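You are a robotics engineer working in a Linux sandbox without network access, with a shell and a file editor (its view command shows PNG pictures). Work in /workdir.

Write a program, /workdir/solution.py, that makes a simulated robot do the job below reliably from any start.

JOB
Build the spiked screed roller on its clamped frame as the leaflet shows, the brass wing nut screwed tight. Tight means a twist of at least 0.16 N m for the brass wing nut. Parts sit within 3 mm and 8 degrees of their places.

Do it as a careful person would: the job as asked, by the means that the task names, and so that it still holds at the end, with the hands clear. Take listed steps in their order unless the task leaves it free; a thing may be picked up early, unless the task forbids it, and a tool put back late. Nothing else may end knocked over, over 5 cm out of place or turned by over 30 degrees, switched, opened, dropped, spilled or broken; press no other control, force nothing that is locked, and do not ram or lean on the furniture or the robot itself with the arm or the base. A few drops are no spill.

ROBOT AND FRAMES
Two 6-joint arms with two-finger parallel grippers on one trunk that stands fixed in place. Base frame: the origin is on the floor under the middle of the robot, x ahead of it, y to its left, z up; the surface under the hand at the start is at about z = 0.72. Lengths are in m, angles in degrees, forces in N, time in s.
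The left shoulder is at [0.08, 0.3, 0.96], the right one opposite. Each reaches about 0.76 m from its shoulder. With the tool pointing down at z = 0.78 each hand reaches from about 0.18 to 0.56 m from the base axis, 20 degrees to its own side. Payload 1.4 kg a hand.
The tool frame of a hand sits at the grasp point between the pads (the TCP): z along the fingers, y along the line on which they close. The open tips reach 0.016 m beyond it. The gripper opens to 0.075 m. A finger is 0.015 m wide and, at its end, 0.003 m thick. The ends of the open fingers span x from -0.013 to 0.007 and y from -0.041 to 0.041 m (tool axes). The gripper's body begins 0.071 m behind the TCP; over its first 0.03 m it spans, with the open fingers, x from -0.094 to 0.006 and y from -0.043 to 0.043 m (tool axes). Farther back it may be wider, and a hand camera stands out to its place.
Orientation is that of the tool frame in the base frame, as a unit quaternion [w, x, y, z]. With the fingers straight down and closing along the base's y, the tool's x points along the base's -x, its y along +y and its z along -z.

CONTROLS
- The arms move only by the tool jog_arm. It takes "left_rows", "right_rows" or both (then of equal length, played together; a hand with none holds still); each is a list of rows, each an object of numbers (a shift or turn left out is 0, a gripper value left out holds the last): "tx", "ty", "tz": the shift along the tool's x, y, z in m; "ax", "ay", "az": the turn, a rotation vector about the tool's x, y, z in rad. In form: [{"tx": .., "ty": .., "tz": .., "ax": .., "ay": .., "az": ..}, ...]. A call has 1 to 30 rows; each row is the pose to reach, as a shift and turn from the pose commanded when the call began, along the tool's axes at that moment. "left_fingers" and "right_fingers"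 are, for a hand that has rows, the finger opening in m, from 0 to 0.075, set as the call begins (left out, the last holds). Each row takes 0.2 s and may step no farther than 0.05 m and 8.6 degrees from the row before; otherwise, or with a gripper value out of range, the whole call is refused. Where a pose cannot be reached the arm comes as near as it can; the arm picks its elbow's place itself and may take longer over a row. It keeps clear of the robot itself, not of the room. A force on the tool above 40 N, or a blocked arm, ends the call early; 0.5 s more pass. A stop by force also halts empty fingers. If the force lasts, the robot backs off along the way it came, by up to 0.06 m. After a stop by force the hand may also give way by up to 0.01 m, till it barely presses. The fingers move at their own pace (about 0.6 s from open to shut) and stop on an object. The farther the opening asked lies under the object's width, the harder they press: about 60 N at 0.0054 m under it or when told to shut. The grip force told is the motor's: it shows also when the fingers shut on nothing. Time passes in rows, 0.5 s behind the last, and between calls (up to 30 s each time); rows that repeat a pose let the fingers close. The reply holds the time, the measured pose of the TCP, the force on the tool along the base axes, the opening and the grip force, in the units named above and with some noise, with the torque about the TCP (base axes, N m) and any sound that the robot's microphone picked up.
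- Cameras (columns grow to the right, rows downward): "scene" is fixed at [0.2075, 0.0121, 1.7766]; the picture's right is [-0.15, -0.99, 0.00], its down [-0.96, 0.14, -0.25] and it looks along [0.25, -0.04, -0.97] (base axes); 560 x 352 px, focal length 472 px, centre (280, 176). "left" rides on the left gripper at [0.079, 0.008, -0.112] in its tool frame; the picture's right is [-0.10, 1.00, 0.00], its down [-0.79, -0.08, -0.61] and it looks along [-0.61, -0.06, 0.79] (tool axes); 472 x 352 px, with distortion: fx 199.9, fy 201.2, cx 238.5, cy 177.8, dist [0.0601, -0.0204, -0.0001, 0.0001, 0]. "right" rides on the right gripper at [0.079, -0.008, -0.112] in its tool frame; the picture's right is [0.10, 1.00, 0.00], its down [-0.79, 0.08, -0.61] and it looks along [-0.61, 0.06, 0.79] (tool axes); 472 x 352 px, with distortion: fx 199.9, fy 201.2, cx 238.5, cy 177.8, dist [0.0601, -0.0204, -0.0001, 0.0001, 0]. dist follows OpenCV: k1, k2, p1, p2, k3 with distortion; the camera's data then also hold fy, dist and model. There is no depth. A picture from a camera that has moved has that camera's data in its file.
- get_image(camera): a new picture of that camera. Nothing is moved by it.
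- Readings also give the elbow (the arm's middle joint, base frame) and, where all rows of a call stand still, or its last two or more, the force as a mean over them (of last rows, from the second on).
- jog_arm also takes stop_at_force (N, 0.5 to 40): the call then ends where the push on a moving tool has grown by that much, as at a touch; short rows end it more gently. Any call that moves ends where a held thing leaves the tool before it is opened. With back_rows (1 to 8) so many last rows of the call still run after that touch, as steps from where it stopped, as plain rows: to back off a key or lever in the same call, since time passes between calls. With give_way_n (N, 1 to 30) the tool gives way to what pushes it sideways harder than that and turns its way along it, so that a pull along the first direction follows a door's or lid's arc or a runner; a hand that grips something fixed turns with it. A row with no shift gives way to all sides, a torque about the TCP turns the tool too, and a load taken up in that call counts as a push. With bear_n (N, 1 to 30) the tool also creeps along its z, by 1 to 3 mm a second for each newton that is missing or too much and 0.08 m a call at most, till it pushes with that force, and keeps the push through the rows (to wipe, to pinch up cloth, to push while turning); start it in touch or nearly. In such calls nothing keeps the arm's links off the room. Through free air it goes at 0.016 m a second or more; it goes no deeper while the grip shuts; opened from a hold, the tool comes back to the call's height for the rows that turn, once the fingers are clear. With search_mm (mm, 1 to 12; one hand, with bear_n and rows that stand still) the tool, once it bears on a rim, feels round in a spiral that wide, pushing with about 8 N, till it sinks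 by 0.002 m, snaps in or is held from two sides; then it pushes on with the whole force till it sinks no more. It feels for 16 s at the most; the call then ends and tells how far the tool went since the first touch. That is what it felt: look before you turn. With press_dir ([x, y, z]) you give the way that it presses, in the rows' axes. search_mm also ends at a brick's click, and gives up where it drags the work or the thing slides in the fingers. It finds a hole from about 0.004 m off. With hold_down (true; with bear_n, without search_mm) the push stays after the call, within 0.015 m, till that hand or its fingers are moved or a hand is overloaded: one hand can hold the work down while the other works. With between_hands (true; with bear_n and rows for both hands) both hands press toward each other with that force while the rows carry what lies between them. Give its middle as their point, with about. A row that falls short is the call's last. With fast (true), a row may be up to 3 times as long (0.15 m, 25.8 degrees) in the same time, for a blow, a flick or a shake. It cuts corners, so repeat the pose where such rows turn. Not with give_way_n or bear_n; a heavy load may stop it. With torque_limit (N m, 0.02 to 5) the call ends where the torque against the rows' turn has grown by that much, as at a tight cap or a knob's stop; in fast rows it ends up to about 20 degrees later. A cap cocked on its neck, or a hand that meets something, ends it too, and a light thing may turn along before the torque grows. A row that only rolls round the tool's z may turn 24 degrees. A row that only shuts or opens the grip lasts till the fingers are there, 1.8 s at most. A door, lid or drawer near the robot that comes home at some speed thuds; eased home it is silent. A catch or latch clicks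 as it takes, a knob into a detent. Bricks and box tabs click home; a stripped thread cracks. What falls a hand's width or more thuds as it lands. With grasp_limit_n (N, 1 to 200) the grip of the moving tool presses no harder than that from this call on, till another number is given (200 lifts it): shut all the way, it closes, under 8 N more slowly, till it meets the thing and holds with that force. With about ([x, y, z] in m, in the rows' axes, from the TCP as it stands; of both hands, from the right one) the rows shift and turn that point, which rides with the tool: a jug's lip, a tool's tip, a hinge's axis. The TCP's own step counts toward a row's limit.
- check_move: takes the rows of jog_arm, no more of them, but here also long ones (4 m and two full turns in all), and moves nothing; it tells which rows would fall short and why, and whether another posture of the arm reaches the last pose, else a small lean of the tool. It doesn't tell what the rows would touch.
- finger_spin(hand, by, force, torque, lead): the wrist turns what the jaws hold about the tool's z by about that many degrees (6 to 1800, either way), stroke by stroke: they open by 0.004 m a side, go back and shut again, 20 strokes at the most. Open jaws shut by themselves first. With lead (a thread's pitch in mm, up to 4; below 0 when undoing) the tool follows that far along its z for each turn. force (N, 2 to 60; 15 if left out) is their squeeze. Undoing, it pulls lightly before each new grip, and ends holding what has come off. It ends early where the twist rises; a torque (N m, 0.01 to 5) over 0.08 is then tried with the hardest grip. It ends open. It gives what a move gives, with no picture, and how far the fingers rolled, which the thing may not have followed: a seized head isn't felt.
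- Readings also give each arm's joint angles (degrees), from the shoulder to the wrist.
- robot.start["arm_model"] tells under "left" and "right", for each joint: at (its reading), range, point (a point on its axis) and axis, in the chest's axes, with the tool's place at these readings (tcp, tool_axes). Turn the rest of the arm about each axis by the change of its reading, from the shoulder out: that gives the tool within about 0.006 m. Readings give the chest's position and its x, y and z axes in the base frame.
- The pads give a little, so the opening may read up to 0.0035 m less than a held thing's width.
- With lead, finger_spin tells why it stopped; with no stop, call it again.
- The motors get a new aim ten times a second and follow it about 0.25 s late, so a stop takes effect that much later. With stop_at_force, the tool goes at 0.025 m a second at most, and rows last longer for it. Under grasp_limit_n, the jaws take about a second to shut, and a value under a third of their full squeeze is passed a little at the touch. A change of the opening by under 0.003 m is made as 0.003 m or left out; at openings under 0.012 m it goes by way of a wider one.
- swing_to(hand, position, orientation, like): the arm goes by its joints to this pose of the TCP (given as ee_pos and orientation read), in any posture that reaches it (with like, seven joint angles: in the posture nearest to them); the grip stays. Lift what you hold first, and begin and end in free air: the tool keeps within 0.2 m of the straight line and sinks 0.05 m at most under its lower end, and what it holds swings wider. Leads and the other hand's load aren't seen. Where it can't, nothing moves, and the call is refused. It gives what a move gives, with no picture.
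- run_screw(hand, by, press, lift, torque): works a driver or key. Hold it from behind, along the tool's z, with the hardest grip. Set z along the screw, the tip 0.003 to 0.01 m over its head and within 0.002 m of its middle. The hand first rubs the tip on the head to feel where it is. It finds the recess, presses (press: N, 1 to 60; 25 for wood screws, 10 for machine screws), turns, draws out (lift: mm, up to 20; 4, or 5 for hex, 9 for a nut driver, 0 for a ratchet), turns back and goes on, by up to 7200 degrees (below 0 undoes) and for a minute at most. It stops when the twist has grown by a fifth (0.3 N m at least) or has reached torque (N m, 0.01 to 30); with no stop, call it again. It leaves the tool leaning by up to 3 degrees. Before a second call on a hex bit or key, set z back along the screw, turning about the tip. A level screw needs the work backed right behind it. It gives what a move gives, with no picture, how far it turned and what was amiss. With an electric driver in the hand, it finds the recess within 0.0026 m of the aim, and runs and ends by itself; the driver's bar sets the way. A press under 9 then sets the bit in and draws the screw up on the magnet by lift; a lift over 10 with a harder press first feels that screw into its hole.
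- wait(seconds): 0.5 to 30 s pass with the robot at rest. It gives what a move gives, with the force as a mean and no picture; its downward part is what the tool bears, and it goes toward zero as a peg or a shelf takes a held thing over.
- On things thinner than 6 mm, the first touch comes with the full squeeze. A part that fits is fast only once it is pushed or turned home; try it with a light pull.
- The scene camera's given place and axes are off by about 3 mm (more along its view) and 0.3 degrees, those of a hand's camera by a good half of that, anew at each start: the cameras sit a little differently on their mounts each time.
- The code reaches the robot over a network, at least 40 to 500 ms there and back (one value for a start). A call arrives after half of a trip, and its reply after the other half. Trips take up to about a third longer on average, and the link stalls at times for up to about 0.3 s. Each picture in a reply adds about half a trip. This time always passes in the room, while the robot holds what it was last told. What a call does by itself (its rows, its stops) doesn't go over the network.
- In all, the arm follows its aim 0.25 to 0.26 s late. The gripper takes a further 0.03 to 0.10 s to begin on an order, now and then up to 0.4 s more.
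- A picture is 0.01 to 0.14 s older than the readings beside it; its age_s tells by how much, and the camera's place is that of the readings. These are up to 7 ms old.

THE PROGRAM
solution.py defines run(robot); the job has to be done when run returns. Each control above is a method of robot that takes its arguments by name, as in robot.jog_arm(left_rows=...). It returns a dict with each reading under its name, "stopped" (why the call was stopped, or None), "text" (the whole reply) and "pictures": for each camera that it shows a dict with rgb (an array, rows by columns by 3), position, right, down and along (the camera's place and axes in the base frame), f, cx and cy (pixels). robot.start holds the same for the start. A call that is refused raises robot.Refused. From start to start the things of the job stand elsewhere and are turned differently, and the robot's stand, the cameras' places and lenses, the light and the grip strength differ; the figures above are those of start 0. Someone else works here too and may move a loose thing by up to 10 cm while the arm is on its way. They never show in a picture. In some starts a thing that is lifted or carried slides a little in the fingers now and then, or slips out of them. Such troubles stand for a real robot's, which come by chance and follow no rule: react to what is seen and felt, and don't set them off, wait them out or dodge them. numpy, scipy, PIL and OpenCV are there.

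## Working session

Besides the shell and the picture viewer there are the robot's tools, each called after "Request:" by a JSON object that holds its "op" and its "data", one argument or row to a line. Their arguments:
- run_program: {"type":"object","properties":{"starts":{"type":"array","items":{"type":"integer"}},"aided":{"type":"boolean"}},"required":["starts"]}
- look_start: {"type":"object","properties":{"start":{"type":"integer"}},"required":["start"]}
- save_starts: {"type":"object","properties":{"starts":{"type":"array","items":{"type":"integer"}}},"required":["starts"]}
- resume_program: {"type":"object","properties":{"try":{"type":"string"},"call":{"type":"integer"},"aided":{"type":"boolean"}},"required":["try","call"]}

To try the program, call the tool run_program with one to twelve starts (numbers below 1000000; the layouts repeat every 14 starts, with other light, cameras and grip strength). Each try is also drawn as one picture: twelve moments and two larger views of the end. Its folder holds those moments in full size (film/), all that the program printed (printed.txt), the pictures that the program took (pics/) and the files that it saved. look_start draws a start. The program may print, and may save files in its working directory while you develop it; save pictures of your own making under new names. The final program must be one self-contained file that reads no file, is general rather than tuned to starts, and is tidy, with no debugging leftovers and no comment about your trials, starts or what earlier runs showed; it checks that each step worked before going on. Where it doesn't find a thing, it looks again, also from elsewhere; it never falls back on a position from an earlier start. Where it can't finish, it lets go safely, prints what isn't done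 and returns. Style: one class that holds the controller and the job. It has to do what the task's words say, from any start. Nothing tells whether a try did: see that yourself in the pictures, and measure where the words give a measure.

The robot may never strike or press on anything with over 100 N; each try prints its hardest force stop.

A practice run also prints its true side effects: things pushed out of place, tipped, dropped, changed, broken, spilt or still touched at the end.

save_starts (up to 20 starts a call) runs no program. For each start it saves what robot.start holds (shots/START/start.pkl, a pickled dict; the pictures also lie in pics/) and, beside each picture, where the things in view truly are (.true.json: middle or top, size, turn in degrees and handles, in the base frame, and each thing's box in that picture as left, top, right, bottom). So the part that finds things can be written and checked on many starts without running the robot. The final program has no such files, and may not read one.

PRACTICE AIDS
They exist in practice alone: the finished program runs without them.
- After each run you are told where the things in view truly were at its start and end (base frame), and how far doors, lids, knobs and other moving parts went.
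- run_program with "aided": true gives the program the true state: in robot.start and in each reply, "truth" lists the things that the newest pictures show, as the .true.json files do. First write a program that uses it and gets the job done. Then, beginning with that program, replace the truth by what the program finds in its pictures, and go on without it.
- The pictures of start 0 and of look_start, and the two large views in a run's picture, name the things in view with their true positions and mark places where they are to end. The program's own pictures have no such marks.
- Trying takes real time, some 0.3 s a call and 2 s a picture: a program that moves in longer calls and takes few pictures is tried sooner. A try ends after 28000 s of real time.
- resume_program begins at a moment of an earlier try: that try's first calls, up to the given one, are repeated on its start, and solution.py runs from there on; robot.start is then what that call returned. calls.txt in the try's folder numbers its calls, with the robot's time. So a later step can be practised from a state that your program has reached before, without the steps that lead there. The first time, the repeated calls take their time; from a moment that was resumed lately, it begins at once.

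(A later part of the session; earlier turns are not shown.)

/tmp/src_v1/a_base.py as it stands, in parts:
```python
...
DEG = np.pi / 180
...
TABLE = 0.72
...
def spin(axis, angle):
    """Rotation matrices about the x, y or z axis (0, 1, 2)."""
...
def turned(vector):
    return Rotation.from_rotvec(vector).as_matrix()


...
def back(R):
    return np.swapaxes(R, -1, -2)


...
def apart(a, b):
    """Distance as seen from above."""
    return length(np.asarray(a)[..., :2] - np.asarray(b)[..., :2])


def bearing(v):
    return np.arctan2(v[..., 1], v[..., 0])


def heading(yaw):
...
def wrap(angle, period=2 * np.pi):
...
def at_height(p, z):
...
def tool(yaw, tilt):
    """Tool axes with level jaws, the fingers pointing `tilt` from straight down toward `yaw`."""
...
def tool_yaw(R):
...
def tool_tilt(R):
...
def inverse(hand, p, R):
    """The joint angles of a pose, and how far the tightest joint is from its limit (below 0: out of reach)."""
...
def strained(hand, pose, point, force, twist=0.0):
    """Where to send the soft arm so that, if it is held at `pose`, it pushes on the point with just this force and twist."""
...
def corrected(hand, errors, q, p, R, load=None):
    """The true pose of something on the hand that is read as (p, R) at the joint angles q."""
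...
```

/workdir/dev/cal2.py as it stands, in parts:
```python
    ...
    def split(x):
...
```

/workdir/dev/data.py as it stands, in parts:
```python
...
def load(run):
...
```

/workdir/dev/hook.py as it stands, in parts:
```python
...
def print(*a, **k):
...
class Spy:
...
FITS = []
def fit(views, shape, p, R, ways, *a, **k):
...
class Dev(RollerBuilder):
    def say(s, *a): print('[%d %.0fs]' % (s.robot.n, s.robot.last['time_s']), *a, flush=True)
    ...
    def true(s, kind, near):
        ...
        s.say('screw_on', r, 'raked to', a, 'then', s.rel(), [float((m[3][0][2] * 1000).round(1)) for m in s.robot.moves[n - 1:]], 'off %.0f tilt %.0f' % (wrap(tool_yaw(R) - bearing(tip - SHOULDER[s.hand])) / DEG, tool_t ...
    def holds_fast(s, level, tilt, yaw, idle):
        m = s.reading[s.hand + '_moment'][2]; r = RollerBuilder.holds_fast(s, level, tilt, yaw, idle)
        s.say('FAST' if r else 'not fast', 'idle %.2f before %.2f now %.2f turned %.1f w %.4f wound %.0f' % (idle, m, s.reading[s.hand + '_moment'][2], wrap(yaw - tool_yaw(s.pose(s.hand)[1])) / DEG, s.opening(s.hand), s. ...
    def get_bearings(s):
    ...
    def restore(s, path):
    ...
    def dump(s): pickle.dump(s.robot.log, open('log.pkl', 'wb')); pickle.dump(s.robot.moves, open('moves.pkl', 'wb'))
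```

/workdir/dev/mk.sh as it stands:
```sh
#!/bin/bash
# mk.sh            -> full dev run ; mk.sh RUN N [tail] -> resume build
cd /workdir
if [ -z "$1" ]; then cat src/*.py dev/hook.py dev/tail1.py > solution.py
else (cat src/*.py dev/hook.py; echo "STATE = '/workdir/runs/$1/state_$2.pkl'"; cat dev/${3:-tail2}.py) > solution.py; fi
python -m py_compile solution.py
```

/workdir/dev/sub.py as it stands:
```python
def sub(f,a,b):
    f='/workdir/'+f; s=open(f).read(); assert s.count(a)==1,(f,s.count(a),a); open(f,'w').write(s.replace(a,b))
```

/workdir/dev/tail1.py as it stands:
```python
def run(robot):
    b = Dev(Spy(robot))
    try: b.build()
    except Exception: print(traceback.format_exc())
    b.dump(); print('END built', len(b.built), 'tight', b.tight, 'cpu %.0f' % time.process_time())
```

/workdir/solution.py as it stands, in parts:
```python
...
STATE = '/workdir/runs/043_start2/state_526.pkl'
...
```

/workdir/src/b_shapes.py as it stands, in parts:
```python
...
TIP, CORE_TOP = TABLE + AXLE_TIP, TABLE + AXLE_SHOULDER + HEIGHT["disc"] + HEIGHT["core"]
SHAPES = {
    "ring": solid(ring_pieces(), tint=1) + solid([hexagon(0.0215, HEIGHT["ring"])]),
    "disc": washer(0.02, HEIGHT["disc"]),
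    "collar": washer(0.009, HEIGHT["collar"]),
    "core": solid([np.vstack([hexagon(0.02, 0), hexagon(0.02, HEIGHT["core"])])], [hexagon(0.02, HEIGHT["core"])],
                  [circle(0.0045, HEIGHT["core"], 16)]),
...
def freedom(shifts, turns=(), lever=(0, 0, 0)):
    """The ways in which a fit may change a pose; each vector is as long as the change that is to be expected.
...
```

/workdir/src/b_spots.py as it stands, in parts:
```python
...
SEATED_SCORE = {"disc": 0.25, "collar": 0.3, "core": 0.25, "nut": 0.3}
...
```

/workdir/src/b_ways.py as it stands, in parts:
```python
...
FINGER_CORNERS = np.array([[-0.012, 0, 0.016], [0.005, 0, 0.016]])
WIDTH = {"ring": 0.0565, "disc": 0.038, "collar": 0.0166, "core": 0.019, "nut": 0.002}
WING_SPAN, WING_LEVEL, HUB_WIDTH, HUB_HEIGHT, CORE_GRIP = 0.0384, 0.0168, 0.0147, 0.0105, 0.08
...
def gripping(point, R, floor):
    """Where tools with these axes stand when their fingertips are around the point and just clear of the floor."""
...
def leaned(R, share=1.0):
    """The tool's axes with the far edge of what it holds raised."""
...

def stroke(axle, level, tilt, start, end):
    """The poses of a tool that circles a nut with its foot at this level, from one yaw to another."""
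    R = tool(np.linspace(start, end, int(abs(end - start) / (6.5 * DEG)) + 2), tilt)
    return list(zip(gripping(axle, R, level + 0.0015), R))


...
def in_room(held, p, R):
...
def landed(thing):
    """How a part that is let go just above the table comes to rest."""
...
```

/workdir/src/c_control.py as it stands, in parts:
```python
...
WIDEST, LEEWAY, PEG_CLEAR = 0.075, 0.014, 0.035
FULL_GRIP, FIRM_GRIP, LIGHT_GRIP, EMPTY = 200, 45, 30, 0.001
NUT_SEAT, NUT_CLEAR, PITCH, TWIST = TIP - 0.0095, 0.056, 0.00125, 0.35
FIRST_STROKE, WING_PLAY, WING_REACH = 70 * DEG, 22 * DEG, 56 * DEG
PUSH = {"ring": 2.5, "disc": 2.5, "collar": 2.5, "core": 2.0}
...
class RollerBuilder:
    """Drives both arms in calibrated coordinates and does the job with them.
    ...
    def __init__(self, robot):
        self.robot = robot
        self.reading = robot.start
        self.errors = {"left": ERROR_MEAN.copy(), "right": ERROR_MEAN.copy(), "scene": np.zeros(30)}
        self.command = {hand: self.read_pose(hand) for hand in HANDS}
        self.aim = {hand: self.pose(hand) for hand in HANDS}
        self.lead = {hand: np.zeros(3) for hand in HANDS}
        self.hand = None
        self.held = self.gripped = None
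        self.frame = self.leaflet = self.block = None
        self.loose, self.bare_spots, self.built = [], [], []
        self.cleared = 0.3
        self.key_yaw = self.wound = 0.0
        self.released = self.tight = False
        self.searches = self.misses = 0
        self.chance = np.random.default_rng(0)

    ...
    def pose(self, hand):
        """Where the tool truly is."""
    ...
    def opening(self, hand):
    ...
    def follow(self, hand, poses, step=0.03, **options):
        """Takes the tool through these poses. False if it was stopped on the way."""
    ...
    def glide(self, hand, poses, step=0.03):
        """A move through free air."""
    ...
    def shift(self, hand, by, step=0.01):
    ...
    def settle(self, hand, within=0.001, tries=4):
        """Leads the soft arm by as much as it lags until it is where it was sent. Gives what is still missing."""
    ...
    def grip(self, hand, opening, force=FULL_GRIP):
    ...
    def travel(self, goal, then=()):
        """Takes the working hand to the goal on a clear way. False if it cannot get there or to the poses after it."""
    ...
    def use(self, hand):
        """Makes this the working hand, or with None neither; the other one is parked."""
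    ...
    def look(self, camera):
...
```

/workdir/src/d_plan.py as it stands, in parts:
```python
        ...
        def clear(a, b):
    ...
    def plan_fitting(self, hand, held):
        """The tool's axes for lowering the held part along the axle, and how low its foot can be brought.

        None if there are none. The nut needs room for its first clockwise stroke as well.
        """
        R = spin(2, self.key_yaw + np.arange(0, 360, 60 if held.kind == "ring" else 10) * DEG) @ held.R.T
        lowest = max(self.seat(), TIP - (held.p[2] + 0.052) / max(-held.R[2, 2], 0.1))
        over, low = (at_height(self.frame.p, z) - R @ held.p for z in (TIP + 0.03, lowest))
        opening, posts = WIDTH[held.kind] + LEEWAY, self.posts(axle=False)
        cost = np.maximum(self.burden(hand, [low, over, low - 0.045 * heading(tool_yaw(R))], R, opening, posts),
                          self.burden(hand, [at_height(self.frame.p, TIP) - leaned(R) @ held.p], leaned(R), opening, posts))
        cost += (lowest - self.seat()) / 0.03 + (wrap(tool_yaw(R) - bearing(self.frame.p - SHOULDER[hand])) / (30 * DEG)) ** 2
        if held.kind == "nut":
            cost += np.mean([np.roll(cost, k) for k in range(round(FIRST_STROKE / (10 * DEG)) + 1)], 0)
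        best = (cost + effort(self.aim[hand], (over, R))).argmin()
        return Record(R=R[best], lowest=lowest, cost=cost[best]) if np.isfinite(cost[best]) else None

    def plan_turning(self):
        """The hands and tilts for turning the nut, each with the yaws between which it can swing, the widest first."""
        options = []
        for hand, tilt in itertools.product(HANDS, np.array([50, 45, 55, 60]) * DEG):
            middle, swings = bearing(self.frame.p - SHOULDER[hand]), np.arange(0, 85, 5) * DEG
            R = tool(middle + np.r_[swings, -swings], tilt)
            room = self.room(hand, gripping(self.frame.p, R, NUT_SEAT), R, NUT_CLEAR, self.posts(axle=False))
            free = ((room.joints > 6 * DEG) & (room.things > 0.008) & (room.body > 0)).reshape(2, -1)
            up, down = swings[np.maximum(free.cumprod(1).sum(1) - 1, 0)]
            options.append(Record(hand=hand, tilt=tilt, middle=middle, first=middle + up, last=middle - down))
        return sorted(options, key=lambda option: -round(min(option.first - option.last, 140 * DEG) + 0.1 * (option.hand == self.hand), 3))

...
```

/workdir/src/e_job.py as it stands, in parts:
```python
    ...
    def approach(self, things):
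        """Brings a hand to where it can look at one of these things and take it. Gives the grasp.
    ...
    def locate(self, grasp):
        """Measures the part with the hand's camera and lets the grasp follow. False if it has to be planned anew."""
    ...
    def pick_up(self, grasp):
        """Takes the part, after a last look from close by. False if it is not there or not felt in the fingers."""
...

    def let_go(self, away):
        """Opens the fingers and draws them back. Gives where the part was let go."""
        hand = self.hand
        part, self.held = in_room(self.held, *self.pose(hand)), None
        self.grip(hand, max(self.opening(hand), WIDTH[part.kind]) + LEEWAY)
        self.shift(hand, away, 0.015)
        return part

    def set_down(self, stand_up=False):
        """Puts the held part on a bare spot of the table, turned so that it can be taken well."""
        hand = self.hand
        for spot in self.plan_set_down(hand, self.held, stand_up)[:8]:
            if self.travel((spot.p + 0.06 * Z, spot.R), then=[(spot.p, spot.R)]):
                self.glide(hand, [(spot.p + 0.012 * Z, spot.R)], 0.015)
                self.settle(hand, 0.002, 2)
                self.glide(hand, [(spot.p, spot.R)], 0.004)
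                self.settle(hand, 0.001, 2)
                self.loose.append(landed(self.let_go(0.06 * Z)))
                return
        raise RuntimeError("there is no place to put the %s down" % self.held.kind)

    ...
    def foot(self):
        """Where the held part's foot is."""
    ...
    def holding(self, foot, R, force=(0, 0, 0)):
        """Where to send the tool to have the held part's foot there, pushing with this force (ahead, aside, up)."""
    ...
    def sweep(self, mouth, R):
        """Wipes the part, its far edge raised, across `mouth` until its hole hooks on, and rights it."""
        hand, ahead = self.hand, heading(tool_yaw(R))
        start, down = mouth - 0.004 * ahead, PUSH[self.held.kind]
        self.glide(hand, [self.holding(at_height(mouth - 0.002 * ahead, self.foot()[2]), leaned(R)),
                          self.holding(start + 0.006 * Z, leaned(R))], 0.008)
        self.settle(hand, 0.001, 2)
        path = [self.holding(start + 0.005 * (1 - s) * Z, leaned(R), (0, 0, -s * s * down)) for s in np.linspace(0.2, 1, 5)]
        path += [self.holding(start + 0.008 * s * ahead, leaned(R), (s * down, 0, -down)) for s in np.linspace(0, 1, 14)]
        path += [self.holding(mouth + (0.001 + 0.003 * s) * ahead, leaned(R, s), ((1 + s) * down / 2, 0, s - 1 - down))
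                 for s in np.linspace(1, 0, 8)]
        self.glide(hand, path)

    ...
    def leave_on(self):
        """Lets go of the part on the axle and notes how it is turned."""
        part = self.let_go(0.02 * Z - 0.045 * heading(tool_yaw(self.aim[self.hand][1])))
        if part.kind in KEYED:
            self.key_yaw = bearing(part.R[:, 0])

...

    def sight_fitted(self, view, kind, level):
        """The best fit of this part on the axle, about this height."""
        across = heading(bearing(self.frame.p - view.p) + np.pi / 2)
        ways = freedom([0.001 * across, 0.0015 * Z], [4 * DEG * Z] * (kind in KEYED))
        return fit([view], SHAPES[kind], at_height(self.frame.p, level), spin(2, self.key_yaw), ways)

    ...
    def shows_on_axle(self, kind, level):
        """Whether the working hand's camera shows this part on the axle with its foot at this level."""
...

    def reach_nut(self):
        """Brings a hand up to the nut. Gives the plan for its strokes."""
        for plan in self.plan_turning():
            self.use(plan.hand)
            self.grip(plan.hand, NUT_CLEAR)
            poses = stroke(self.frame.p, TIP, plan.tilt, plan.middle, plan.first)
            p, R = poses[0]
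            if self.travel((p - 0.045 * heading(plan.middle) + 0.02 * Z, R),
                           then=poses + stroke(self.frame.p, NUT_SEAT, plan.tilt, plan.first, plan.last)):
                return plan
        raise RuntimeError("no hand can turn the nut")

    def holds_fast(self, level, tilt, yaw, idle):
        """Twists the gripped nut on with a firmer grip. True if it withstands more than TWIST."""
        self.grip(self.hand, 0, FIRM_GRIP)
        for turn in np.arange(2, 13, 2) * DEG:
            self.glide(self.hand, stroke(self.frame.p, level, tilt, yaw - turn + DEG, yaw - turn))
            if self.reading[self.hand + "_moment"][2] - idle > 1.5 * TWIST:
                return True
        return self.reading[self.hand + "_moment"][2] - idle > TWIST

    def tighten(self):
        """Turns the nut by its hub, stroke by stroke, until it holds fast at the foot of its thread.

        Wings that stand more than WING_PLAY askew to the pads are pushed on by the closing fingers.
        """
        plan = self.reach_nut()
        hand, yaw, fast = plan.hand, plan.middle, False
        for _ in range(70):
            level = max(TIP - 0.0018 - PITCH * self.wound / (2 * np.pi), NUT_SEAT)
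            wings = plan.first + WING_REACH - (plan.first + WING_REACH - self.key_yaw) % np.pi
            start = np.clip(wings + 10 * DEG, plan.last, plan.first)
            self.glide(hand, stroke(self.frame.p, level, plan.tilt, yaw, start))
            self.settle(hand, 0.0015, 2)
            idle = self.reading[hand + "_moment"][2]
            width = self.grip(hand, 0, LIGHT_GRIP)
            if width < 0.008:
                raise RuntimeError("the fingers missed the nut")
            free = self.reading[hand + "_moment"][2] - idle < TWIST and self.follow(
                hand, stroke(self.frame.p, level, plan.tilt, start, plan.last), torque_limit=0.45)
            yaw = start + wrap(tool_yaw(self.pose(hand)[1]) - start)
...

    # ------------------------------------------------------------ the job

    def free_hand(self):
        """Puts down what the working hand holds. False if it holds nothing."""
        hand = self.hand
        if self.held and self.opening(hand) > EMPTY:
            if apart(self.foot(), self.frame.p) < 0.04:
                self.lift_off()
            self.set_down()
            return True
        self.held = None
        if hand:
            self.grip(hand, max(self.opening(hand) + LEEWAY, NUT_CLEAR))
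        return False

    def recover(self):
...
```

View /workdir/v/a.png

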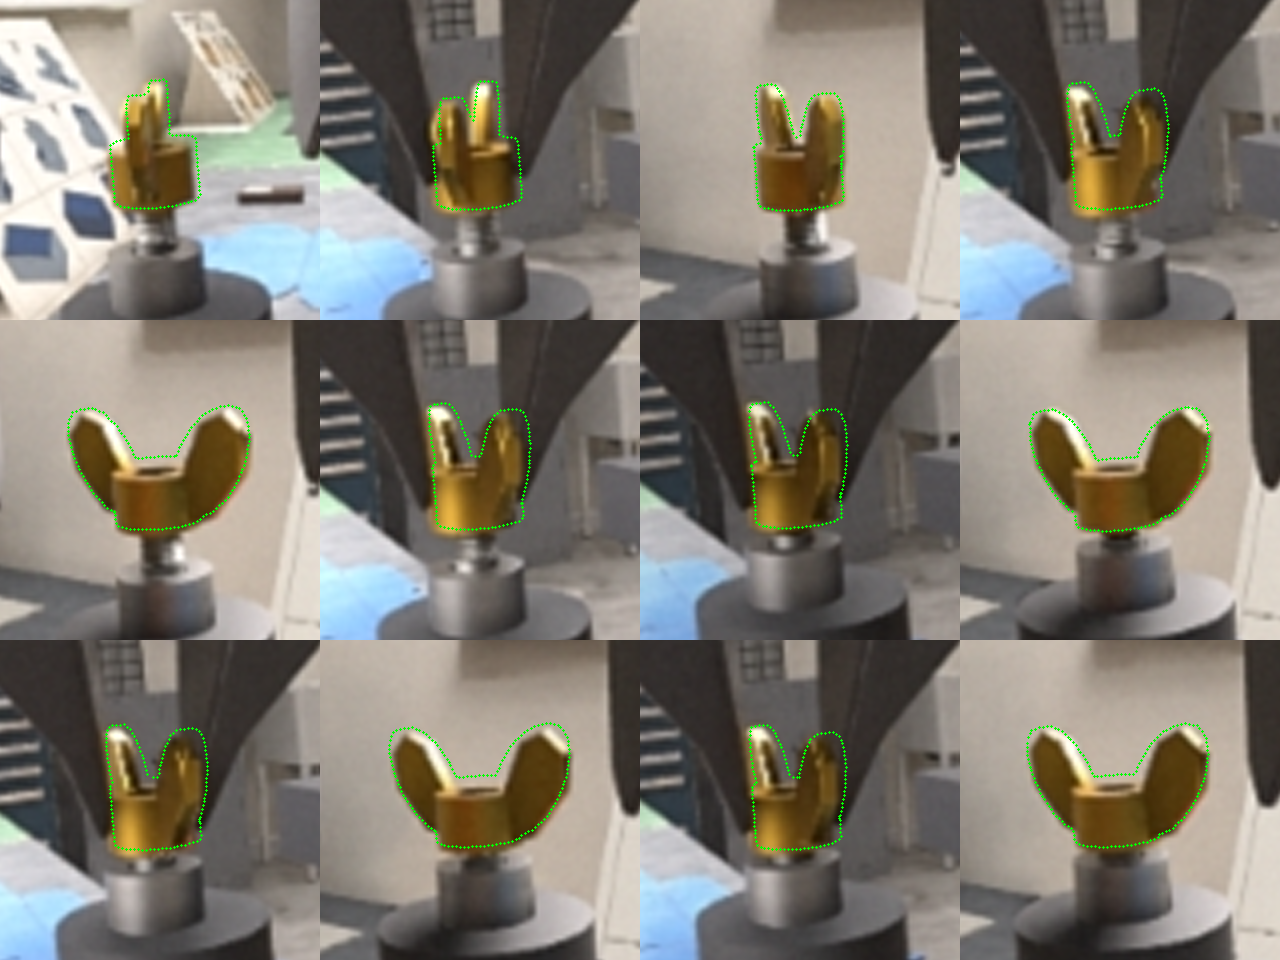

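```bash
cd /workdir; cat > dev/t_moves.py <<'EOF'
exec(open('/workdir/dev/data.py').read())
run,a,b=sys.argv[1],int(sys.argv[2]),int(sys.argv[3])
S=pickle.load(open(sorted(glob.glob(f'runs/{run}/state_*.pkl'),key=lambda f:int(f.split('_')[-1][:-4]))[-1],'rb'))
for n,hand,cmd,read,f,m,q in pickle.load(open(f'runs/{run}/moves.pkl','rb')):
    if a<=n<=b:
        p,R=corrected(hand,S['errors'][hand],inverse(hand,*read)[0],*read); pc,Rc=corrected(hand,S['errors'][hand],inverse(hand,*cmd)[0],*cmd)
        A=spin(2,tool_yaw(R))
        print(n,hand[0],'yaw %.0f (cmd %.0f) tilt %.0f'%(tool_yaw(R)/DEG,tool_yaw(Rc)/DEG,tool_tilt(R)/DEG),((p-at_height(S['frame'].p,TIP))@A*1000).round(1),'cmd',((pc-at_height(S['frame'].p,TIP))@A*1000).round(1),'F',(np.array(f)@A).round(1),'Mz',m[2])
EOF
python dev/t_moves.py 043_start2 552 563;  python dev/t_moves.py 043_start3 676 736
```

```text
552 l yaw -107 (cmd -107) tilt 50 [-8.8  0.2 13.7] cmd [-9.8  0.6 14.4] F [ 1.3 -5.3 -0.8] Mz 0.08
554 l yaw 43 (cmd 43) tilt 50 [-10.9   0.2  15.5] cmd [-11.1  -0.9  13.8] F [-0.1 -4.8  1.5] Mz -0.03
556 l yaw -107 (cmd -107) tilt 49 [-9.2  0.1 12.4] cmd [-9.8  0.5 13.8] F [ 2.2 -7.2 -0.1] Mz 0.04
558 l yaw 43 (cmd 43) tilt 50 [-10.7   0.4  14.1] cmd [-11.1  -0.9  13.2] F [ 1.3  8.  -1.8] Mz -0.05
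560 l yaw -107 (cmd -107) tilt 49 [-10.9   0.8  12.3] cmd [-9.8  0.6 13.2] F [1.  1.3 0.3] Mz 0.07
562 l yaw 43 (cmd 43) tilt 50 [-10.5   0.5  13.5] cmd [-11.1  -0.9  12.5] F [ 1.   6.8 -1.4] Mz -0.01
676 l yaw -119 (cmd -119) tilt 49 [-12.9   0.9  11.6] cmd [-10.5  -0.5  14.4] F [ 0.6 -3.6  0.3] Mz 0.08
678 l yaw 21 (cmd 21) tilt 50 [-10.7   1.4  16.5] cmd [-11.1   0.4  14.3] F [-0.2 -2.  -0.4] Mz 0.03
679 l yaw 21 (cmd 21) tilt 50 [-11.   -1.4  13. ] cmd [-11.1  -0.7  11.2] F [-0.2 -7.5  0.5] Mz 0.02
681 l yaw -119 (cmd -119) tilt 50 [-9.9  0.5 12.3] cmd [-9.8  0.3 11.2] F [-0.3 -8.5 -2. ] Mz 0.02
683 l yaw -87 (cmd -87) tilt 50 [-8.6 -0.6  8.4] cmd [-9.8 -0.2 10.6] F [2.5 2.8 0.4] Mz -0.02
684 l yaw -87 (cmd -87) tilt 50 [-10.6  -0.3  10.3] cmd [-11.5   0.2  13.6] F [-1.6 -2.3 -0.6] Mz 0.01
686 l yaw -118 (cmd -119) tilt 50 [-11.7   0.4  12.7] cmd [-11.5  -0.1  13.6] F [-0.1 -4.4 -0.3] Mz 0.07
688 l yaw 21 (cmd 21) tilt 50 [-9.9  1.4 14.8] cmd [-10.2   0.7  13.5] F [-1.4  6.9 -1.7] Mz -0.04
689 l yaw 21 (cmd 21) tilt 50 [-10.3   0.5  12. ] cmd [-10.8  -0.4  11.2] F [-0.4  4.1 -0.3] Mz 0.0
691 l yaw -119 (cmd -119) tilt 50 [-11.    1.   11.4] cmd [-10.3   0.2  11.2] F [-0.9 -6.6 -1.3] Mz 0.09
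693 l yaw -87 (cmd -87) tilt 50 [-9.5  1.   8.9] cmd [-10.2  -0.   10.7] F [2.5 4.8 0.2] Mz -0.03
694 l yaw -87 (cmd -87) tilt 50 [-9.8 -0.1  9.8] cmd [-11.2  -0.8  12.7] F [0.2 2.5 0.8] Mz 0.02
696 l yaw -119 (cmd -119) tilt 49 [-12.7   0.6  10.4] cmd [-10.7  -0.9  12.7] F [-0.1 -6.9 -0.6] Mz 0.07
698 l yaw 21 (cmd 21) tilt 50 [-10.9   1.   14.1] cmd [-11.2   0.8  12.6] F [ 0.6  6.1 -1.3] Mz -0.05
699 l yaw 21 (cmd 21) tilt 50 [-11.4   0.6  13.6] cmd [-11.   -0.   10.4] F [ 0.1  1.8 -0.5] Mz -0.02
701 l yaw -119 (cmd -119) tilt 49 [-12.    0.9   7.5] cmd [-10.3  -0.2  10.4] F [ 1.2 -6.7 -3.1] Mz 0.09
703 l yaw -87 (cmd -87) tilt 50 [-10.5   0.5   8.7] cmd [-10.5  -0.3   9.9] F [3.6 5.  0.1] Mz -0.08
705 l yaw -118 (cmd -119) tilt 49 [-12.    0.9   9.1] cmd [-10.3  -0.1   9.9] F [ 0.8 -2.3  0.7] Mz 0.04
707 l yaw 21 (cmd 21) tilt 50 [-10.7  -0.1  11.2] cmd [-11.   -0.    9.8] F [ 0.3 -4.2  0.2] Mz -0.02
709 l yaw -119 (cmd -119) tilt 49 [-11.8   0.7   6.3] cmd [-10.3  -0.1   9.8] F [-0.2 -7.5 -3.2] Mz 0.04
711 l yaw -87 (cmd -87) tilt 50 [-10.4   0.1   7.3] cmd [-10.5  -0.4   9.3] F [1.5 2.7 0.4] Mz -0.03
713 l yaw -119 (cmd -119) tilt 49 [-12.6   0.8   7.3] cmd [-10.3  -0.1   9.3] F [-0.1 -4.5 -0.2] Mz 0.13
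715 l yaw 21 (cmd 21) tilt 50 [-10.7   0.9   7.5] cmd [-11.   -0.    9.2] F [-0.5 -6.9  0.6] Mz 0.04
716 l yaw 21 (cmd 21) tilt 50 [-11.3  -0.7  12.5] cmd [-11.   -0.7  11.2] F [0.2 2.2 0.1] Mz -0.04
717 l yaw 21 (cmd 21) tilt 50 [-10.5  -0.8  10.3] cmd [-10.4  -0.2   9.3] F [ 0.4 -0.1 -0.2] Mz 0.01
719 l yaw -119 (cmd -119) tilt 50 [-11.4   0.9   8.7] cmd [-10.7   0.3   9.3] F [-0.  -8.  -3.8] Mz 0.05
721 l yaw -87 (cmd -87) tilt 50 [-10.9   1.2   6.9] cmd [-10.5   0.3   8.8] F [3.8 4.3 1. ] Mz -0.02
722 l yaw -87 (cmd -87) tilt 50 [-10.5   0.1   6.7] cmd [-10.4  -0.7  10.9] F [ 1.3  2.5 -0.6] Mz -0.01
724 l yaw -119 (cmd -119) tilt 49 [-11.7   0.3   8.2] cmd [-10.   -0.3  10.9] F [-0.8 -6.9 -0.8] Mz 0.06
726 l yaw 21 (cmd 21) tilt 50 [-11.3   0.8  11.6] cmd [-11.4  -0.1  10.8] F [ 1.2  7.  -2. ] Mz -0.04
728 l yaw -119 (cmd -119) tilt 49 [-12.7   1.    8.6] cmd [-10.   -0.3  10.8] F [ 0.4 -9.3 -2.1] Mz 0.09
730 l yaw -87 (cmd -87) tilt 50 [-10.3  -0.3   7.9] cmd [-10.4  -0.7  10.3] F [1.9 4.1 1. ] Mz -0.05
732 l yaw -118 (cmd -119) tilt 50 [-11.6   0.7   8.5] cmd [-10.   -0.3  10.3] F [0.3 7.8 1.8] Mz 0.07
734 l yaw 21 (cmd 21) tilt 50 [-11.2   0.1  10.1] cmd [-11.4  -0.1  10.2] F [ 0.8 -4.3  0.8] Mz -0.05
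```

```bash
cd /workdir; sed -n '/^\[498 /,/^\[630 /p' runs/043_start4/dev.txt | cut -c1-170; echo; sed -n '/^\[14[0-9] /,/^\[18[3-9] /p' runs/043_start4/dev.txt | cut -c1-170 | head -n 14; echo; sed -n '2,24p' runs/043_start3/dev.txt | cut -c1-170; sed -n '/^\[50[0-9] /,/^\[52[0-9] /p' runs/043_start3/dev.txt | cut -c1-170 | head
```

```text
[498 910s] approach nut left raise yaw 74 tilt -20 cost 1.1 [294.6 131.7 728. ]
[499 910s] locate True score 0.51/0.51 moved [ 1.4 -0.1  0. ] vs truth [-0.8 -0.3  0. ] tilt 90/90 dyaw 1
[509 926s] MISSED close look 0.51 [-0.   0.1 -4.2] widths [0.0126, 0.0522] lead [0. 0. 0.]
[511 928s] approach nut left raise yaw 74 tilt -20 cost 0.2 [295.1 133.  728. ]
[512 928s] locate False score 0.01/0.58 moved [-28.    0.4   4.2] vs truth [-0.3  0.7 -0.1] tilt 120/120 dyaw -2
  CHECK 513 left hand would fall short: row 26, 27, 28, 29, 30 (row 26: joint 6 at its end (1 is at the shoulder); short by 0.005 m and 163.0 degrees; another posture of 
  CHECK 514 left hand would fall short: row 26, 27, 28, 29, 30 (row 26: joint 6 at its end (1 is at the shoulder); short by 0.002 m and 166.0 degrees; another posture of 
  CHECK 515 left hand would fall short: row 26, 27, 28, 29, 30 (row 26: joint 6 at its end (1 is at the shoulder); short by 0.002 m and 166.0 degrees; another posture of 
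  CHECK 516 left hand would fall short: row 26, 27, 28, 29, 30 (row 26: joint 6 at its end (1 is at the shoulder); short by 0.004 m and 166.0 degrees; another posture of 
  CHECK 517 left hand would fall short: row 26, 27, 28, 29, 30 (row 26: joint 6 at its end (1 is at the shoulder); short by 0.006 m and 163.0 degrees; another posture of 
  CHECK 518 left hand would fall short: row 26, 27, 28, 29, 30 (row 26: joint 6 at its end (1 is at the shoulder); short by 0.002 m and 165.0 degrees; another posture of 
  CHECK 519 left hand would fall short: row 26, 27, 28, 29, 30 (row 26: joint 6 at its end (1 is at the shoulder); short by 0.002 m and 166.0 degrees; another posture of 
  CHECK 520 left hand would fall short: row 26, 27, 28, 29, 30 (row 26: joint 6 at its end (1 is at the shoulder); short by 0.004 m and 165.0 degrees; another posture of 
[523 940s] approach nut left shift yaw -24 tilt 0 cost 12.8 [286.9 106.3 732.2]
[524 940s] locate True score 0.55/0.56 moved [ 0.5 -2.3  0. ] vs truth [-0.2 -2.6 -0.1] tilt 120/120 dyaw -2
[532 952s] picked close look 0.55 [-0.   1.3  1.2] widths [0.0101] lead [-0.4  1.8 -0.9]
[539 966s] set down nut [340.7 231.  728. ] lying
[542 972s] approach nut left raise yaw -6 tilt -25 cost 0.8 [340.7 231.  728. ]
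[543 972s] locate True score 0.54/0.54 moved [-1.2 -1.1  0. ] vs truth [-1.9 -2.4  0. ] tilt 90/90 dyaw 2
[552 986s] MISSED close look 0.51 [-0.   0.9  0.7] widths [0.0, 0.0526] lead [0. 0. 0.]
[554 989s] approach nut left raise yaw -7 tilt -20 cost 0.2 [339.4 230.1 728. ]
[555 989s] locate False score 0.03/0.60 moved [-34.3  10.7   4.2] vs truth [-1.1 -0.5 -0.1] tilt 120/120 dyaw -0
[558 996s] approach nut left shift yaw -76 tilt -10 cost 12.6 [306.7 244.9 732.2]
[559 996s] locate True score 0.56/0.56 moved [ 2.1 -0.1  0. ] vs truth [ 2.2 -1.3 -0.1] tilt 120/120 dyaw -0
[568 1010s] picked close look 0.56 [-0.   0.2 -1.2] widths [0.0094] lead [-0.8  1.8  0.8]
[576 1024s] set down nut [311.6 324.6 728. ] lying
[579 1030s] approach nut left raise yaw -49 tilt -20 cost 0.6 [311.6 324.6 728. ]
[580 1030s] locate True score 0.55/0.55 moved [1.  0.2 0. ] vs truth [ 0.3 -2.2  0. ] tilt 90/90 dyaw 1
[589 1045s] picked close look 0.61 [0.  0.9 0. ] widths [0.0374] lead [-0.3  2.3 -0.5]
[590 1045s] held ['0.49'] change [ 0.  -0.3  1.2] [0.4 0.  0. ] vs truth [ 1.6 -3.   1. ] tilt 90/90 dyaw 2
  STOP 594 jog_arm stopped in row 4 (left hand): the held thing left the tool; the commanded pose is now the measured one
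Setback: a move was stopped: stopped in row 4 (left hand): the held thing left the tool; the commanded pose is now the measured one
[594 1057s] checkpoint 12 cpu 134
[601 1073s] set down nut [393.2 263.9 720. ] upright
[603 1077s] approach nut left fit yaw 73 tilt 30 cost 1.9 [393.2 263.9 720. ]
[604 1077s] locate False score 0.17/0.57 moved [2.1 4.9 0. ] vs truth [-0.9  0.6  0.5] tilt 0/0 dyaw 0
[606 1082s] approach nut left fit yaw 1 tilt 45 cost 1.9 [389.1 267.4 720. ]
[607 1082s] locate True score 0.47/0.47 moved [ 1.6 -0.4  0. ] vs truth [ 0.8 -1.   0.5] tilt 0/0 dyaw -0
[613 1092s] picked close look 0.50 [0.  0.2 0.3] widths [0.0025] lead [1.  0.7 0.2]
[617 1097s] held [] change [0. 0. 0.] [0. 0. 0.] vs truth [ 0.7 -0.3 -0.6] tilt 0/1 dyaw 0
[625 1128s] screw_on True raked to [-0.  -0.9 -2.5] then [ 1.6 -1.3 -1.9] [955.9, 958.5, 960.4, 959.9] off 16 tilt 42 axle 0.34 at -0.8
[630 1135s] SEATED nut [('0.44', array([-1.3, -2.3,  1.7]))] [(0.919, 'llar'), (0.943, ' nut')]

[141 230s] held ['0.55'] change [-0.  -0.4  1.1] [0.  0.  0.6] vs truth [ 1.6 -0.8  0.8] tilt 1/1 dyaw 1
[145 241s] sweep core left [-12.1   3.6 -14. ] yaw -21 off 6 tilt 45 axle 0.51 at -1.4
[147 244s] NOT ON t-19.0,32.5 t-28.2,4.4 to 0.9149 of 0.7740 in 2 calls
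[152 249s] held ['0.60'] change [ 0.  -0.4  1. ] [0.  0.  0.2] vs truth [ 2.3 -3.   0.4] tilt 1/1 dyaw -0
[155 259s] sweep core left [ 1.9  0.2 -8.2] yaw -30 off -3 tilt 45 axle 0.48 at -2.7
[166 282s] slid on *-19 t2.6,5.4 t2.6,-2.7 to 0.7766 of 0.7740 in 11 calls
[171 287s] SEATED core [('0.35', array([-1.2, -2.1, -2.4]))] [(0.768, 'disc'), (0.838, 'core')]
[171 287s] checkpoint 2 cpu 41
[174 303s] approach ring left fit yaw 0 tilt 45 cost 2.6 [382.  143.2 720. ]
[175 303s] locate True score 0.49/0.49 moved [ 1.6 -1.4  0. ] vs truth [ 0.6 -3.1  0. ] tilt 0/0 dyaw -0
[179 309s] MISSED close look 0.07 [-0.  -0.9  0.1] widths [0.0702] lead [0. 0. 0.]
[181 312s] approach ring left fit yaw 0 tilt 45 cost 2.3 [383.6 141.9 720. ]
[182 312s] locate False score 0.02/0.58 moved [-38.5  70.9   0. ] vs truth [ 1.1 -2.2  0. ] tilt 0/0 dyaw 0
[184 318s] approach ring left fit yaw 40 tilt 45 cost 2.6 [345.1 212.8 720. ]

frame [406.1 -98.3 720. ] [('ri', 0.24), ('ri', 0.23), ('ri', 0.22), ('ri', 0.22), ('ri', 0.21), ('ri', 0.2), ('ri', 0.14), ('ri', 0.14), ('co', 0.51), ('di', 0.36), ('di
[94 139s] approach disc right fit yaw 30 tilt 45 cost 4.0 [ 566.4 -234.1  720. ]
[95 139s] locate True score 0.72/0.72 moved [1.5 0.6 0. ] vs truth [0.2 3.6 0. ] tilt 0/0
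[100 146s] MISSED close look 0.05 [ 0.   1.4 -2.5] widths [0.0519] lead [0. 0. 0.]
[102 148s] approach disc right fit yaw 30 tilt 45 cost 2.6 [ 567.4 -232.8  720. ]
[103 148s] locate None score 0.03/0.20 moved [0. 0. 0.] vs truth [ 98.7 -11.7   0. ] tilt 0/0
Setback: the disc is not where it was
[103 148s] checkpoint 0 cpu 39
  REFUSED 108 swing_to it found no way there; nothing moved
[146 200s] searched [('ring', [381.0, 116.0], '0.20'), ('ring', [281.0, 163.0], '0.20'), ('ring', [351.0, -24.0], '0.19'), ('ring', [457.0, -19.0], '0.18'), ('ring', [282
  CHECK 148 right hand would fall short: row 10, 11, 12, 13, 14, 15, 16, 17, 18, 19, 20, 21, 22, 23, 24, 25, 26 (row 10: the arm would meet the robot's body; short by 0.0
  CHECK 149 right hand would fall short: row 13, 14, 15, 16, 17, 18, 19, 20, 21, 22, 23, 24, 25, 26, 27, 28, 29 (row 13: the arm would meet the robot's body; short by 0.0
  CHECK 150 right hand would fall short: row 11, 12, 13, 14, 15, 16, 17, 18, 19, 20, 21, 22, 23, 24, 25, 26, 27 (row 11: the arm would meet the robot's body; short by 0.0
  CHECK 151 right hand would fall short: row 11, 12, 13, 14, 15, 16, 17, 18, 19, 20, 21, 22, 23, 24, 25, 26, 27, 28 (row 11: the arm would meet the robot's body; short by
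[153 222s] approach disc right fit yaw 90 tilt 35 cost 4.7 [ 473.2 -270.1  720. ]
[154 222s] locate True score 0.74/0.74 moved [1.4 0.6 0. ] vs truth [3.3 3.3 0. ] tilt 0/0
[162 233s] picked close look 0.73 [ 0.  -0.5 -0.6] widths [0.0381] lead [-0.3  0.7 -1.2]
[165 237s] held ['0.80'] change [-0.   0.5 -0.9] [-0. -0. -0.] vs truth [ 1.4  3.4 -2. ] tilt 0/1
[169 247s] sweep disc right [ 0.6  0.2 -8.4] yaw 32 off 2 tilt 35 axle 0.42 at 0.9
[176 262s] slid on *-17 t1.7,2.3 t1.6,-3.8 to 0.8477 of 0.8488 in 7 calls
  HEARD 177 thud
[181 267s] SEATED disc [('0.54', array([-0.5,  0.9,  0.1]))] [(0.768, 'disc')]
[181 267s] checkpoint 1 cpu 54
[502 816s] held ['0.66'] change [ 0.  -0.5 -0.5] [-0. -0. -0.] vs truth [-1.3  0.2 -0.7] tilt 0/0
[506 826s] sweep collar left [-11.8  -0.9 -13.7] yaw -51 off -2 tilt 30 axle 0.46 at 0.5
[508 829s] NOT ON t-13.2,20.8 t-15.9,-2.1 to 0.9188 of 0.9140 in 2 calls
[514 834s] held ['0.67'] change [ 0.   0.2 -0.1] [ 0. -0.  0.] vs truth [-1.8 -0.8 -0.6] tilt 1/1
[518 845s] sweep collar left [ -0.4  -0.3 -10.3] yaw -51 off -2 tilt 30 axle 0.45 at -0.1
[522 854s] slid on *-22 t0.3,4.7 t0.4,-2.7 to 0.9179 of 0.9140 in 4 calls
```

```bash
cd /workdir; cat > /tmp/e.py <<'EOF'
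import sys; sys.path.insert(0,'/workdir/dev')
from sub import sub
E='src/e_job.py'; C='src/c_control.py'; D='src/d_plan.py'; W='src/b_ways.py'
sub(W,'''def stroke(axle, level, tilt, start, end):
    """The poses of a tool that circles a nut with its foot at this level, from one yaw to another."""
    R = tool(np.linspace(start, end, int(abs(end - start) / (6.5 * DEG)) + 2), tilt)
    return list(zip(gripping(axle, R, level + 0.0015), R))
''','''def around_hub(foot, R):
    """Where tools with these axes stand when the lowest corner of their fingers is beside the foot of a nut's hub."""
    return foot + 0.001 * heading(tool_yaw(R)) + 0.0022 * Z - R @ FINGER_CORNERS[1]


def stroke(foot, tilt, start, end):
    """The poses of a tool that circles the nut from one yaw to another."""
    R = tool(np.linspace(start, end, int(abs(end - start) / (6.5 * DEG)) + 2), tilt)
    return list(zip(around_hub(foot, R), R))
''')
sub(D,'gripping(self.frame.p, R, NUT_SEAT), R, NUT_CLEAR','around_hub(at_height(self.frame.p, NUT_SEAT), R), R, NUT_CLEAR')
sub(D,'''        cost += (lowest - self.seat()) / 0.03 + (wrap''','''        fall = lowest - self.seat()
        cost += fall / 0.03 + 10 * (fall > 0.075) + (wrap''')
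s=open(E).read()
a=s.index('    def reach_nut(self'); b=s.index('    # ------------------------------------------------------------ the job')
s=s[:a]+'''    def reach_nut(self):
        """Brings a hand up to the nut. Gives the plan for its strokes."""
        top, seat = at_height(self.frame.p, TIP), at_height(self.frame.p, NUT_SEAT)
        for plan in self.plan_turning():
            self.use(plan.hand)
            self.grip(plan.hand, NUT_CLEAR)
            poses = stroke(top, plan.tilt, plan.middle, plan.first)
            p, R = poses[0]
            if self.travel((p - 0.045 * heading(plan.middle) + 0.02 * Z, R), then=poses + stroke(seat, plan.tilt, plan.first, plan.last)):
                self.glide(plan.hand, poses[:1], 0.015)
                return plan
        raise RuntimeError("no hand can turn the nut")

    def sight_nut(self):
        """Where the nut's foot is and how its wings stand, seen from between the open fingers."""
        view = self.look(self.hand)
        found = max((self.sight_fitted(view, "nut", level, turn * DEG) for level in (TIP - 0.003, NUT_SEAT + 0.001)
                     for turn in range(0, 180, 15)), key=lambda found: found.score)
        if found.score < SEATED_SCORE["nut"]:
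            raise RuntimeError("the nut does not show on the axle")
        return found.p, bearing(found.R[:, 0])

    def twist(self):
        return self.reading[self.hand + "_moment"][2]

    def holds_fast(self, foot, tilt, yaw, idle):
        """Twists the gripped nut on with a firmer grip. True if it withstands more than TWIST."""
        self.grip(self.hand, 0, FIRM_GRIP)
        for turn in np.arange(2, 13, 2) * DEG:
            self.glide(self.hand, stroke(foot, tilt, yaw - turn + DEG, yaw - turn))
            if self.twist() - idle > 1.5 * TWIST:
                return True
        return self.twist() - idle > TWIST

    def tighten(self):
        """Turns the nut by its hub, stroke by stroke, until it holds fast at the foot of its thread.

        Wings that stand more than WING_PLAY askew to the pads are pushed on by the closing fingers.
        """
        plan = self.reach_nut()
        hand, yaw, fast = plan.hand, plan.middle, False
        foot, self.key_yaw = self.sight_nut()
        for _ in range(60):
            wings = plan.first + WING_REACH - (plan.first + WING_REACH - self.key_yaw) % np.pi
            start = np.clip(wings + 10 * DEG, plan.last, plan.first)
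            self.glide(hand, stroke(foot, plan.tilt, yaw, start))
            self.settle(hand, 0.0015, 2)
            idle = self.twist()
            width = self.grip(hand, 0, LIGHT_GRIP)
            if width < 0.008:
                raise RuntimeError("the fingers missed the nut")
            free = self.twist() - idle < TWIST and self.follow(hand, stroke(foot, plan.tilt, start, plan.last), torque_limit=0.45)
            yaw = start + wrap(tool_yaw(self.pose(hand)[1]) - start)
            if not free or self.twist() - idle > 0.7 * TWIST:
                fast = self.holds_fast(foot, plan.tilt, yaw, idle)
                yaw = start + wrap(tool_yaw(self.pose(hand)[1]) - start)
            self.key_yaw = yaw + (np.pi / 2 if width > 0.03 else min(wings - start, WING_PLAY))
            foot[2] = max(foot[2] - PITCH * (wings - self.key_yaw) / (2 * np.pi), NUT_SEAT - 0.001)
            self.grip(hand, NUT_CLEAR)
            if fast:
                break
        self.back_off()
        if not fast or not self.shows_on_axle("nut", NUT_SEAT):
            raise RuntimeError("the nut is not tight at the foot of its thread")
        self.tight = True

'''+s[b:]
open(E,'w').write(s)
sub(E,'''    def sight_fitted(self, view, kind, level):
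        """The best fit of this part on the axle, about this height."""''','''    def sight_fitted(self, view, kind, level, turn=0.0):
        """The best fit of this part on the axle, about this height and turned about so far from how it was left."""''')
sub(E,'at_height(self.frame.p, level), spin(2, self.key_yaw), ways)','at_height(self.frame.p, level), spin(2, self.key_yaw + turn), ways)')
sub(E,'''    def let_go(self, away):
        """Opens the fingers and draws them back. Gives where the part was let go."""
        hand = self.hand
        part, self.held = in_room(self.held, *self.pose(hand)), None
        self.grip(hand, max(self.opening(hand), WIDTH[part.kind]) + LEEWAY)
        self.shift(hand, away, 0.015)
        return part
''','''    def let_go(self):
        """Opens the fingers. Gives where the part was let go."""
        hand = self.hand
        part, self.held = in_room(self.held, *self.pose(hand)), None
        self.grip(hand, max(self.opening(hand), 0.01) + LEEWAY)
        return part

    def back_off(self):
        """Draws the open fingers away from the axle, or up from the table."""
        p, R = self.aim[self.hand]
        at_axle = apart(p, self.frame.p) < 0.04
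        self.shift(self.hand, 0.02 * Z - 0.045 * heading(tool_yaw(R)) if at_axle else max(TABLE + 0.08 - p[2], 0) * Z, 0.015)
''')
sub(E,'''                self.loose.append(landed(self.let_go(0.06 * Z)))
                return
''','''                self.loose.append(landed(self.let_go()))
                return self.back_off()
''')
sub(E,'''        part = self.let_go(0.02 * Z - 0.045 * heading(tool_yaw(self.aim[self.hand][1])))
''','''        part = self.let_go()
        self.back_off()
''')
sub(E,'''            self.grip(hand, max(self.opening(hand) + LEEWAY, NUT_CLEAR))
''','''            self.grip(hand, max(self.opening(hand) + LEEWAY, NUT_CLEAR))
            self.back_off()
''')
sub(E,'''        start, down = mouth - 0.004 * ahead, PUSH[self.held.kind]''','''        start, down = mouth - 0.0035 * ahead, PUSH[self.held.kind]''')
sub(E,'''leaned(R), (0, 0, -s * s * down)) for s in np.linspace(0.2, 1, 5)]
        path += [self.holding(start + 0.008 * s * ahead, leaned(R), (s * down, 0, -down)) for s in np.linspace(0, 1, 14)]
''','''leaned(R), (0.25 * s * s * down, 0, -s * s * down))
                for s in np.linspace(0.2, 1, 5)]
        path += [self.holding(start + 0.0075 * s * ahead, leaned(R), ((0.25 + 0.75 * s) * down, 0, -down))
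                 for s in np.linspace(0, 1, 14)]
''')
sub(C,'self.key_yaw = self.wound = 0.0','self.key_yaw = 0.0')
H='dev/hook.py'
sub(H,'''    def holds_fast(s, level, tilt, yaw, idle):
        m = s.reading[s.hand + '_moment'][2]; r = RollerBuilder.holds_fast(s, level, tilt, yaw, idle)''','''    def sight_nut(s):
        FITS.clear(); p, y = RollerBuilder.sight_nut(s); t = s.true('nut', p); sc = sorted((round(f[2].score, 2), round(wrap(bearing(f[2].R[:, 0]) - y, np.pi) / DEG)) for f in FITS)
        s.say('sight_nut', (p - at_height(s.frame.p, t['centre'][2] - .0105)) * 1000 if t else '', t and wrap(y / DEG - t['yaw'], 180), 'vs key %.0f' % (wrap(y - s.key_yaw, np.pi) / DEG), sc[-1], [x for x in sc if abs(x[1]) > 15][-1]); return p, y
    def holds_fast(s, foot, tilt, yaw, idle):
        m = s.reading[s.hand + '_moment'][2]; r = RollerBuilder.holds_fast(s, foot, tilt, yaw, idle)''')
sub(H,'''w %.4f wound %.0f' % (idle''','''w %.4f foot %.4f' % (idle''')
sub(H,'s.wound / DEG','foot[2]')
EOF
python /tmp/e.py; ls runs/043_start4/*.pkl | tail -n 20 | tr '\n' ' '
cat > dev/tail3.py <<'EOF'
def attempt(b, g, mode):
    hand, thing, R = g.hand, g.thing, g.R
    b.glide(hand, [(g.ready, R)]); b.settle(hand, 0.002, 2)
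    found = fit([b.look(hand)], SHAPES['nut'], thing.p, thing.R, freedom([0.0015 * R[:, 1], 0.0015 * heading(tool_yaw(R))], [8 * DEG * thing.R[:, 2]]))
    t = b.true('nut', thing.p); roll = np.arcsin(found.R[2, 0] * np.sign(found.R[:, 0] @ R[:, 1]))
    p = g.p + found.p - thing.p + mode.get('ahead', 0) * heading(tool_yaw(R)) / 1000
    if mode.get('roll'):
        tips = found.p + WING_LEVEL * found.R[:, 2]; tips[2] = TABLE + .008
        Q = turned(mode['roll'] * roll * heading(tool_yaw(R))); p = tips + Q @ (p - tips); R = Q @ R
        low = min((p + R @ (c + s * g.opening / 2 * Y))[2] for c in FINGER_CORNERS for s in (1, -1)); p = p + (TABLE + .002 - low) * Z
    b.glide(hand, [(p, R)], 0.01); b.settle(hand); a = b.pose(hand)[0]
    b.glide(hand, [strained(hand, (p - 0.003 * Z, R), p + 0.016 * R[:, 2], -mode.get('press', 1) * Z)]); c = b.pose(hand)[0]
    b.look(hand); ws = [b.grip(hand, 0, f) for f in mode['forces']]; b.look(hand)
    A = spin(2, tool_yaw(R)); ok = ws[-1] > .034
    if ok:
        b.glide(hand, [(p + .003 * Z, R)], .01); b.glide(hand, [(g.ready, g.R)], .015); b.reading = b.robot.wait(seconds=2); ws.append(b.opening(hand)); ok = ws[-1] > .034
    print('###', 'OK' if ok else '--', mode, 'tilt %.0f roll %.0f' % (tool_tilt(R) / DEG, roll / DEG), t.get('foot_top_z'), 'look %.2f' % found.score, (found.p - thing.p) @ A * 1000, 'press', (c - p) @ A * 1000, ws, b.robot.n)
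    if ok:
        b.glide(hand, [(p + .002 * Z, R)], .006); b.settle(hand, .001, 2)
    b.lead[hand] = np.zeros(3); b.grip(hand, g.opening); b.glide(hand, [(g.ready, g.R), (g.view, g.R)], 0.015)
def run(robot):
    b = Dev(Spy(robot)); b.restore(STATE)
    modes = [dict(forces=[200]), dict(forces=[6, 200]), dict(forces=[200], roll=1), dict(forces=[200], ahead=-2)] * 6
    try:
        for _ in range(90):
            if not modes: break
            g = b.approach([t for t in b.loose if t.kind == 'nut'])
            if not b.locate(g): continue
            if g.use == 'raise': attempt(b, g, modes.pop(0))
            elif b.pick_up(g): b.set_down()
    except Exception: print(traceback.format_exc()[-600:])
    b.dump()
EOF
```

```text
runs/043_start4/log.pkl runs/043_start4/moves.pkl runs/043_start4/state_125.pkl runs/043_start4/state_171.pkl runs/043_start4/state_211.pkl runs/043_start4/state_242.pkl runs/043_start4/state_274.pkl runs/043_start4/state_303.pkl runs/043_start4/state_333.pkl runs/043_start4/state_361.pkl runs/043_start4/state_388.pkl runs/043_start4/state_436.pkl runs/043_start4/state_464.pkl runs/043_start4/state_495.pkl runs/043_start4/state_594.pkl runs/043_start4/state_630.pkl runs/043_start4/state_91.pkl 
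```

```bash
cd /workdir; rm -f /tmp/verbose; dev/mk.sh 043_start4 495 tail3
```

```text
(no output)
```

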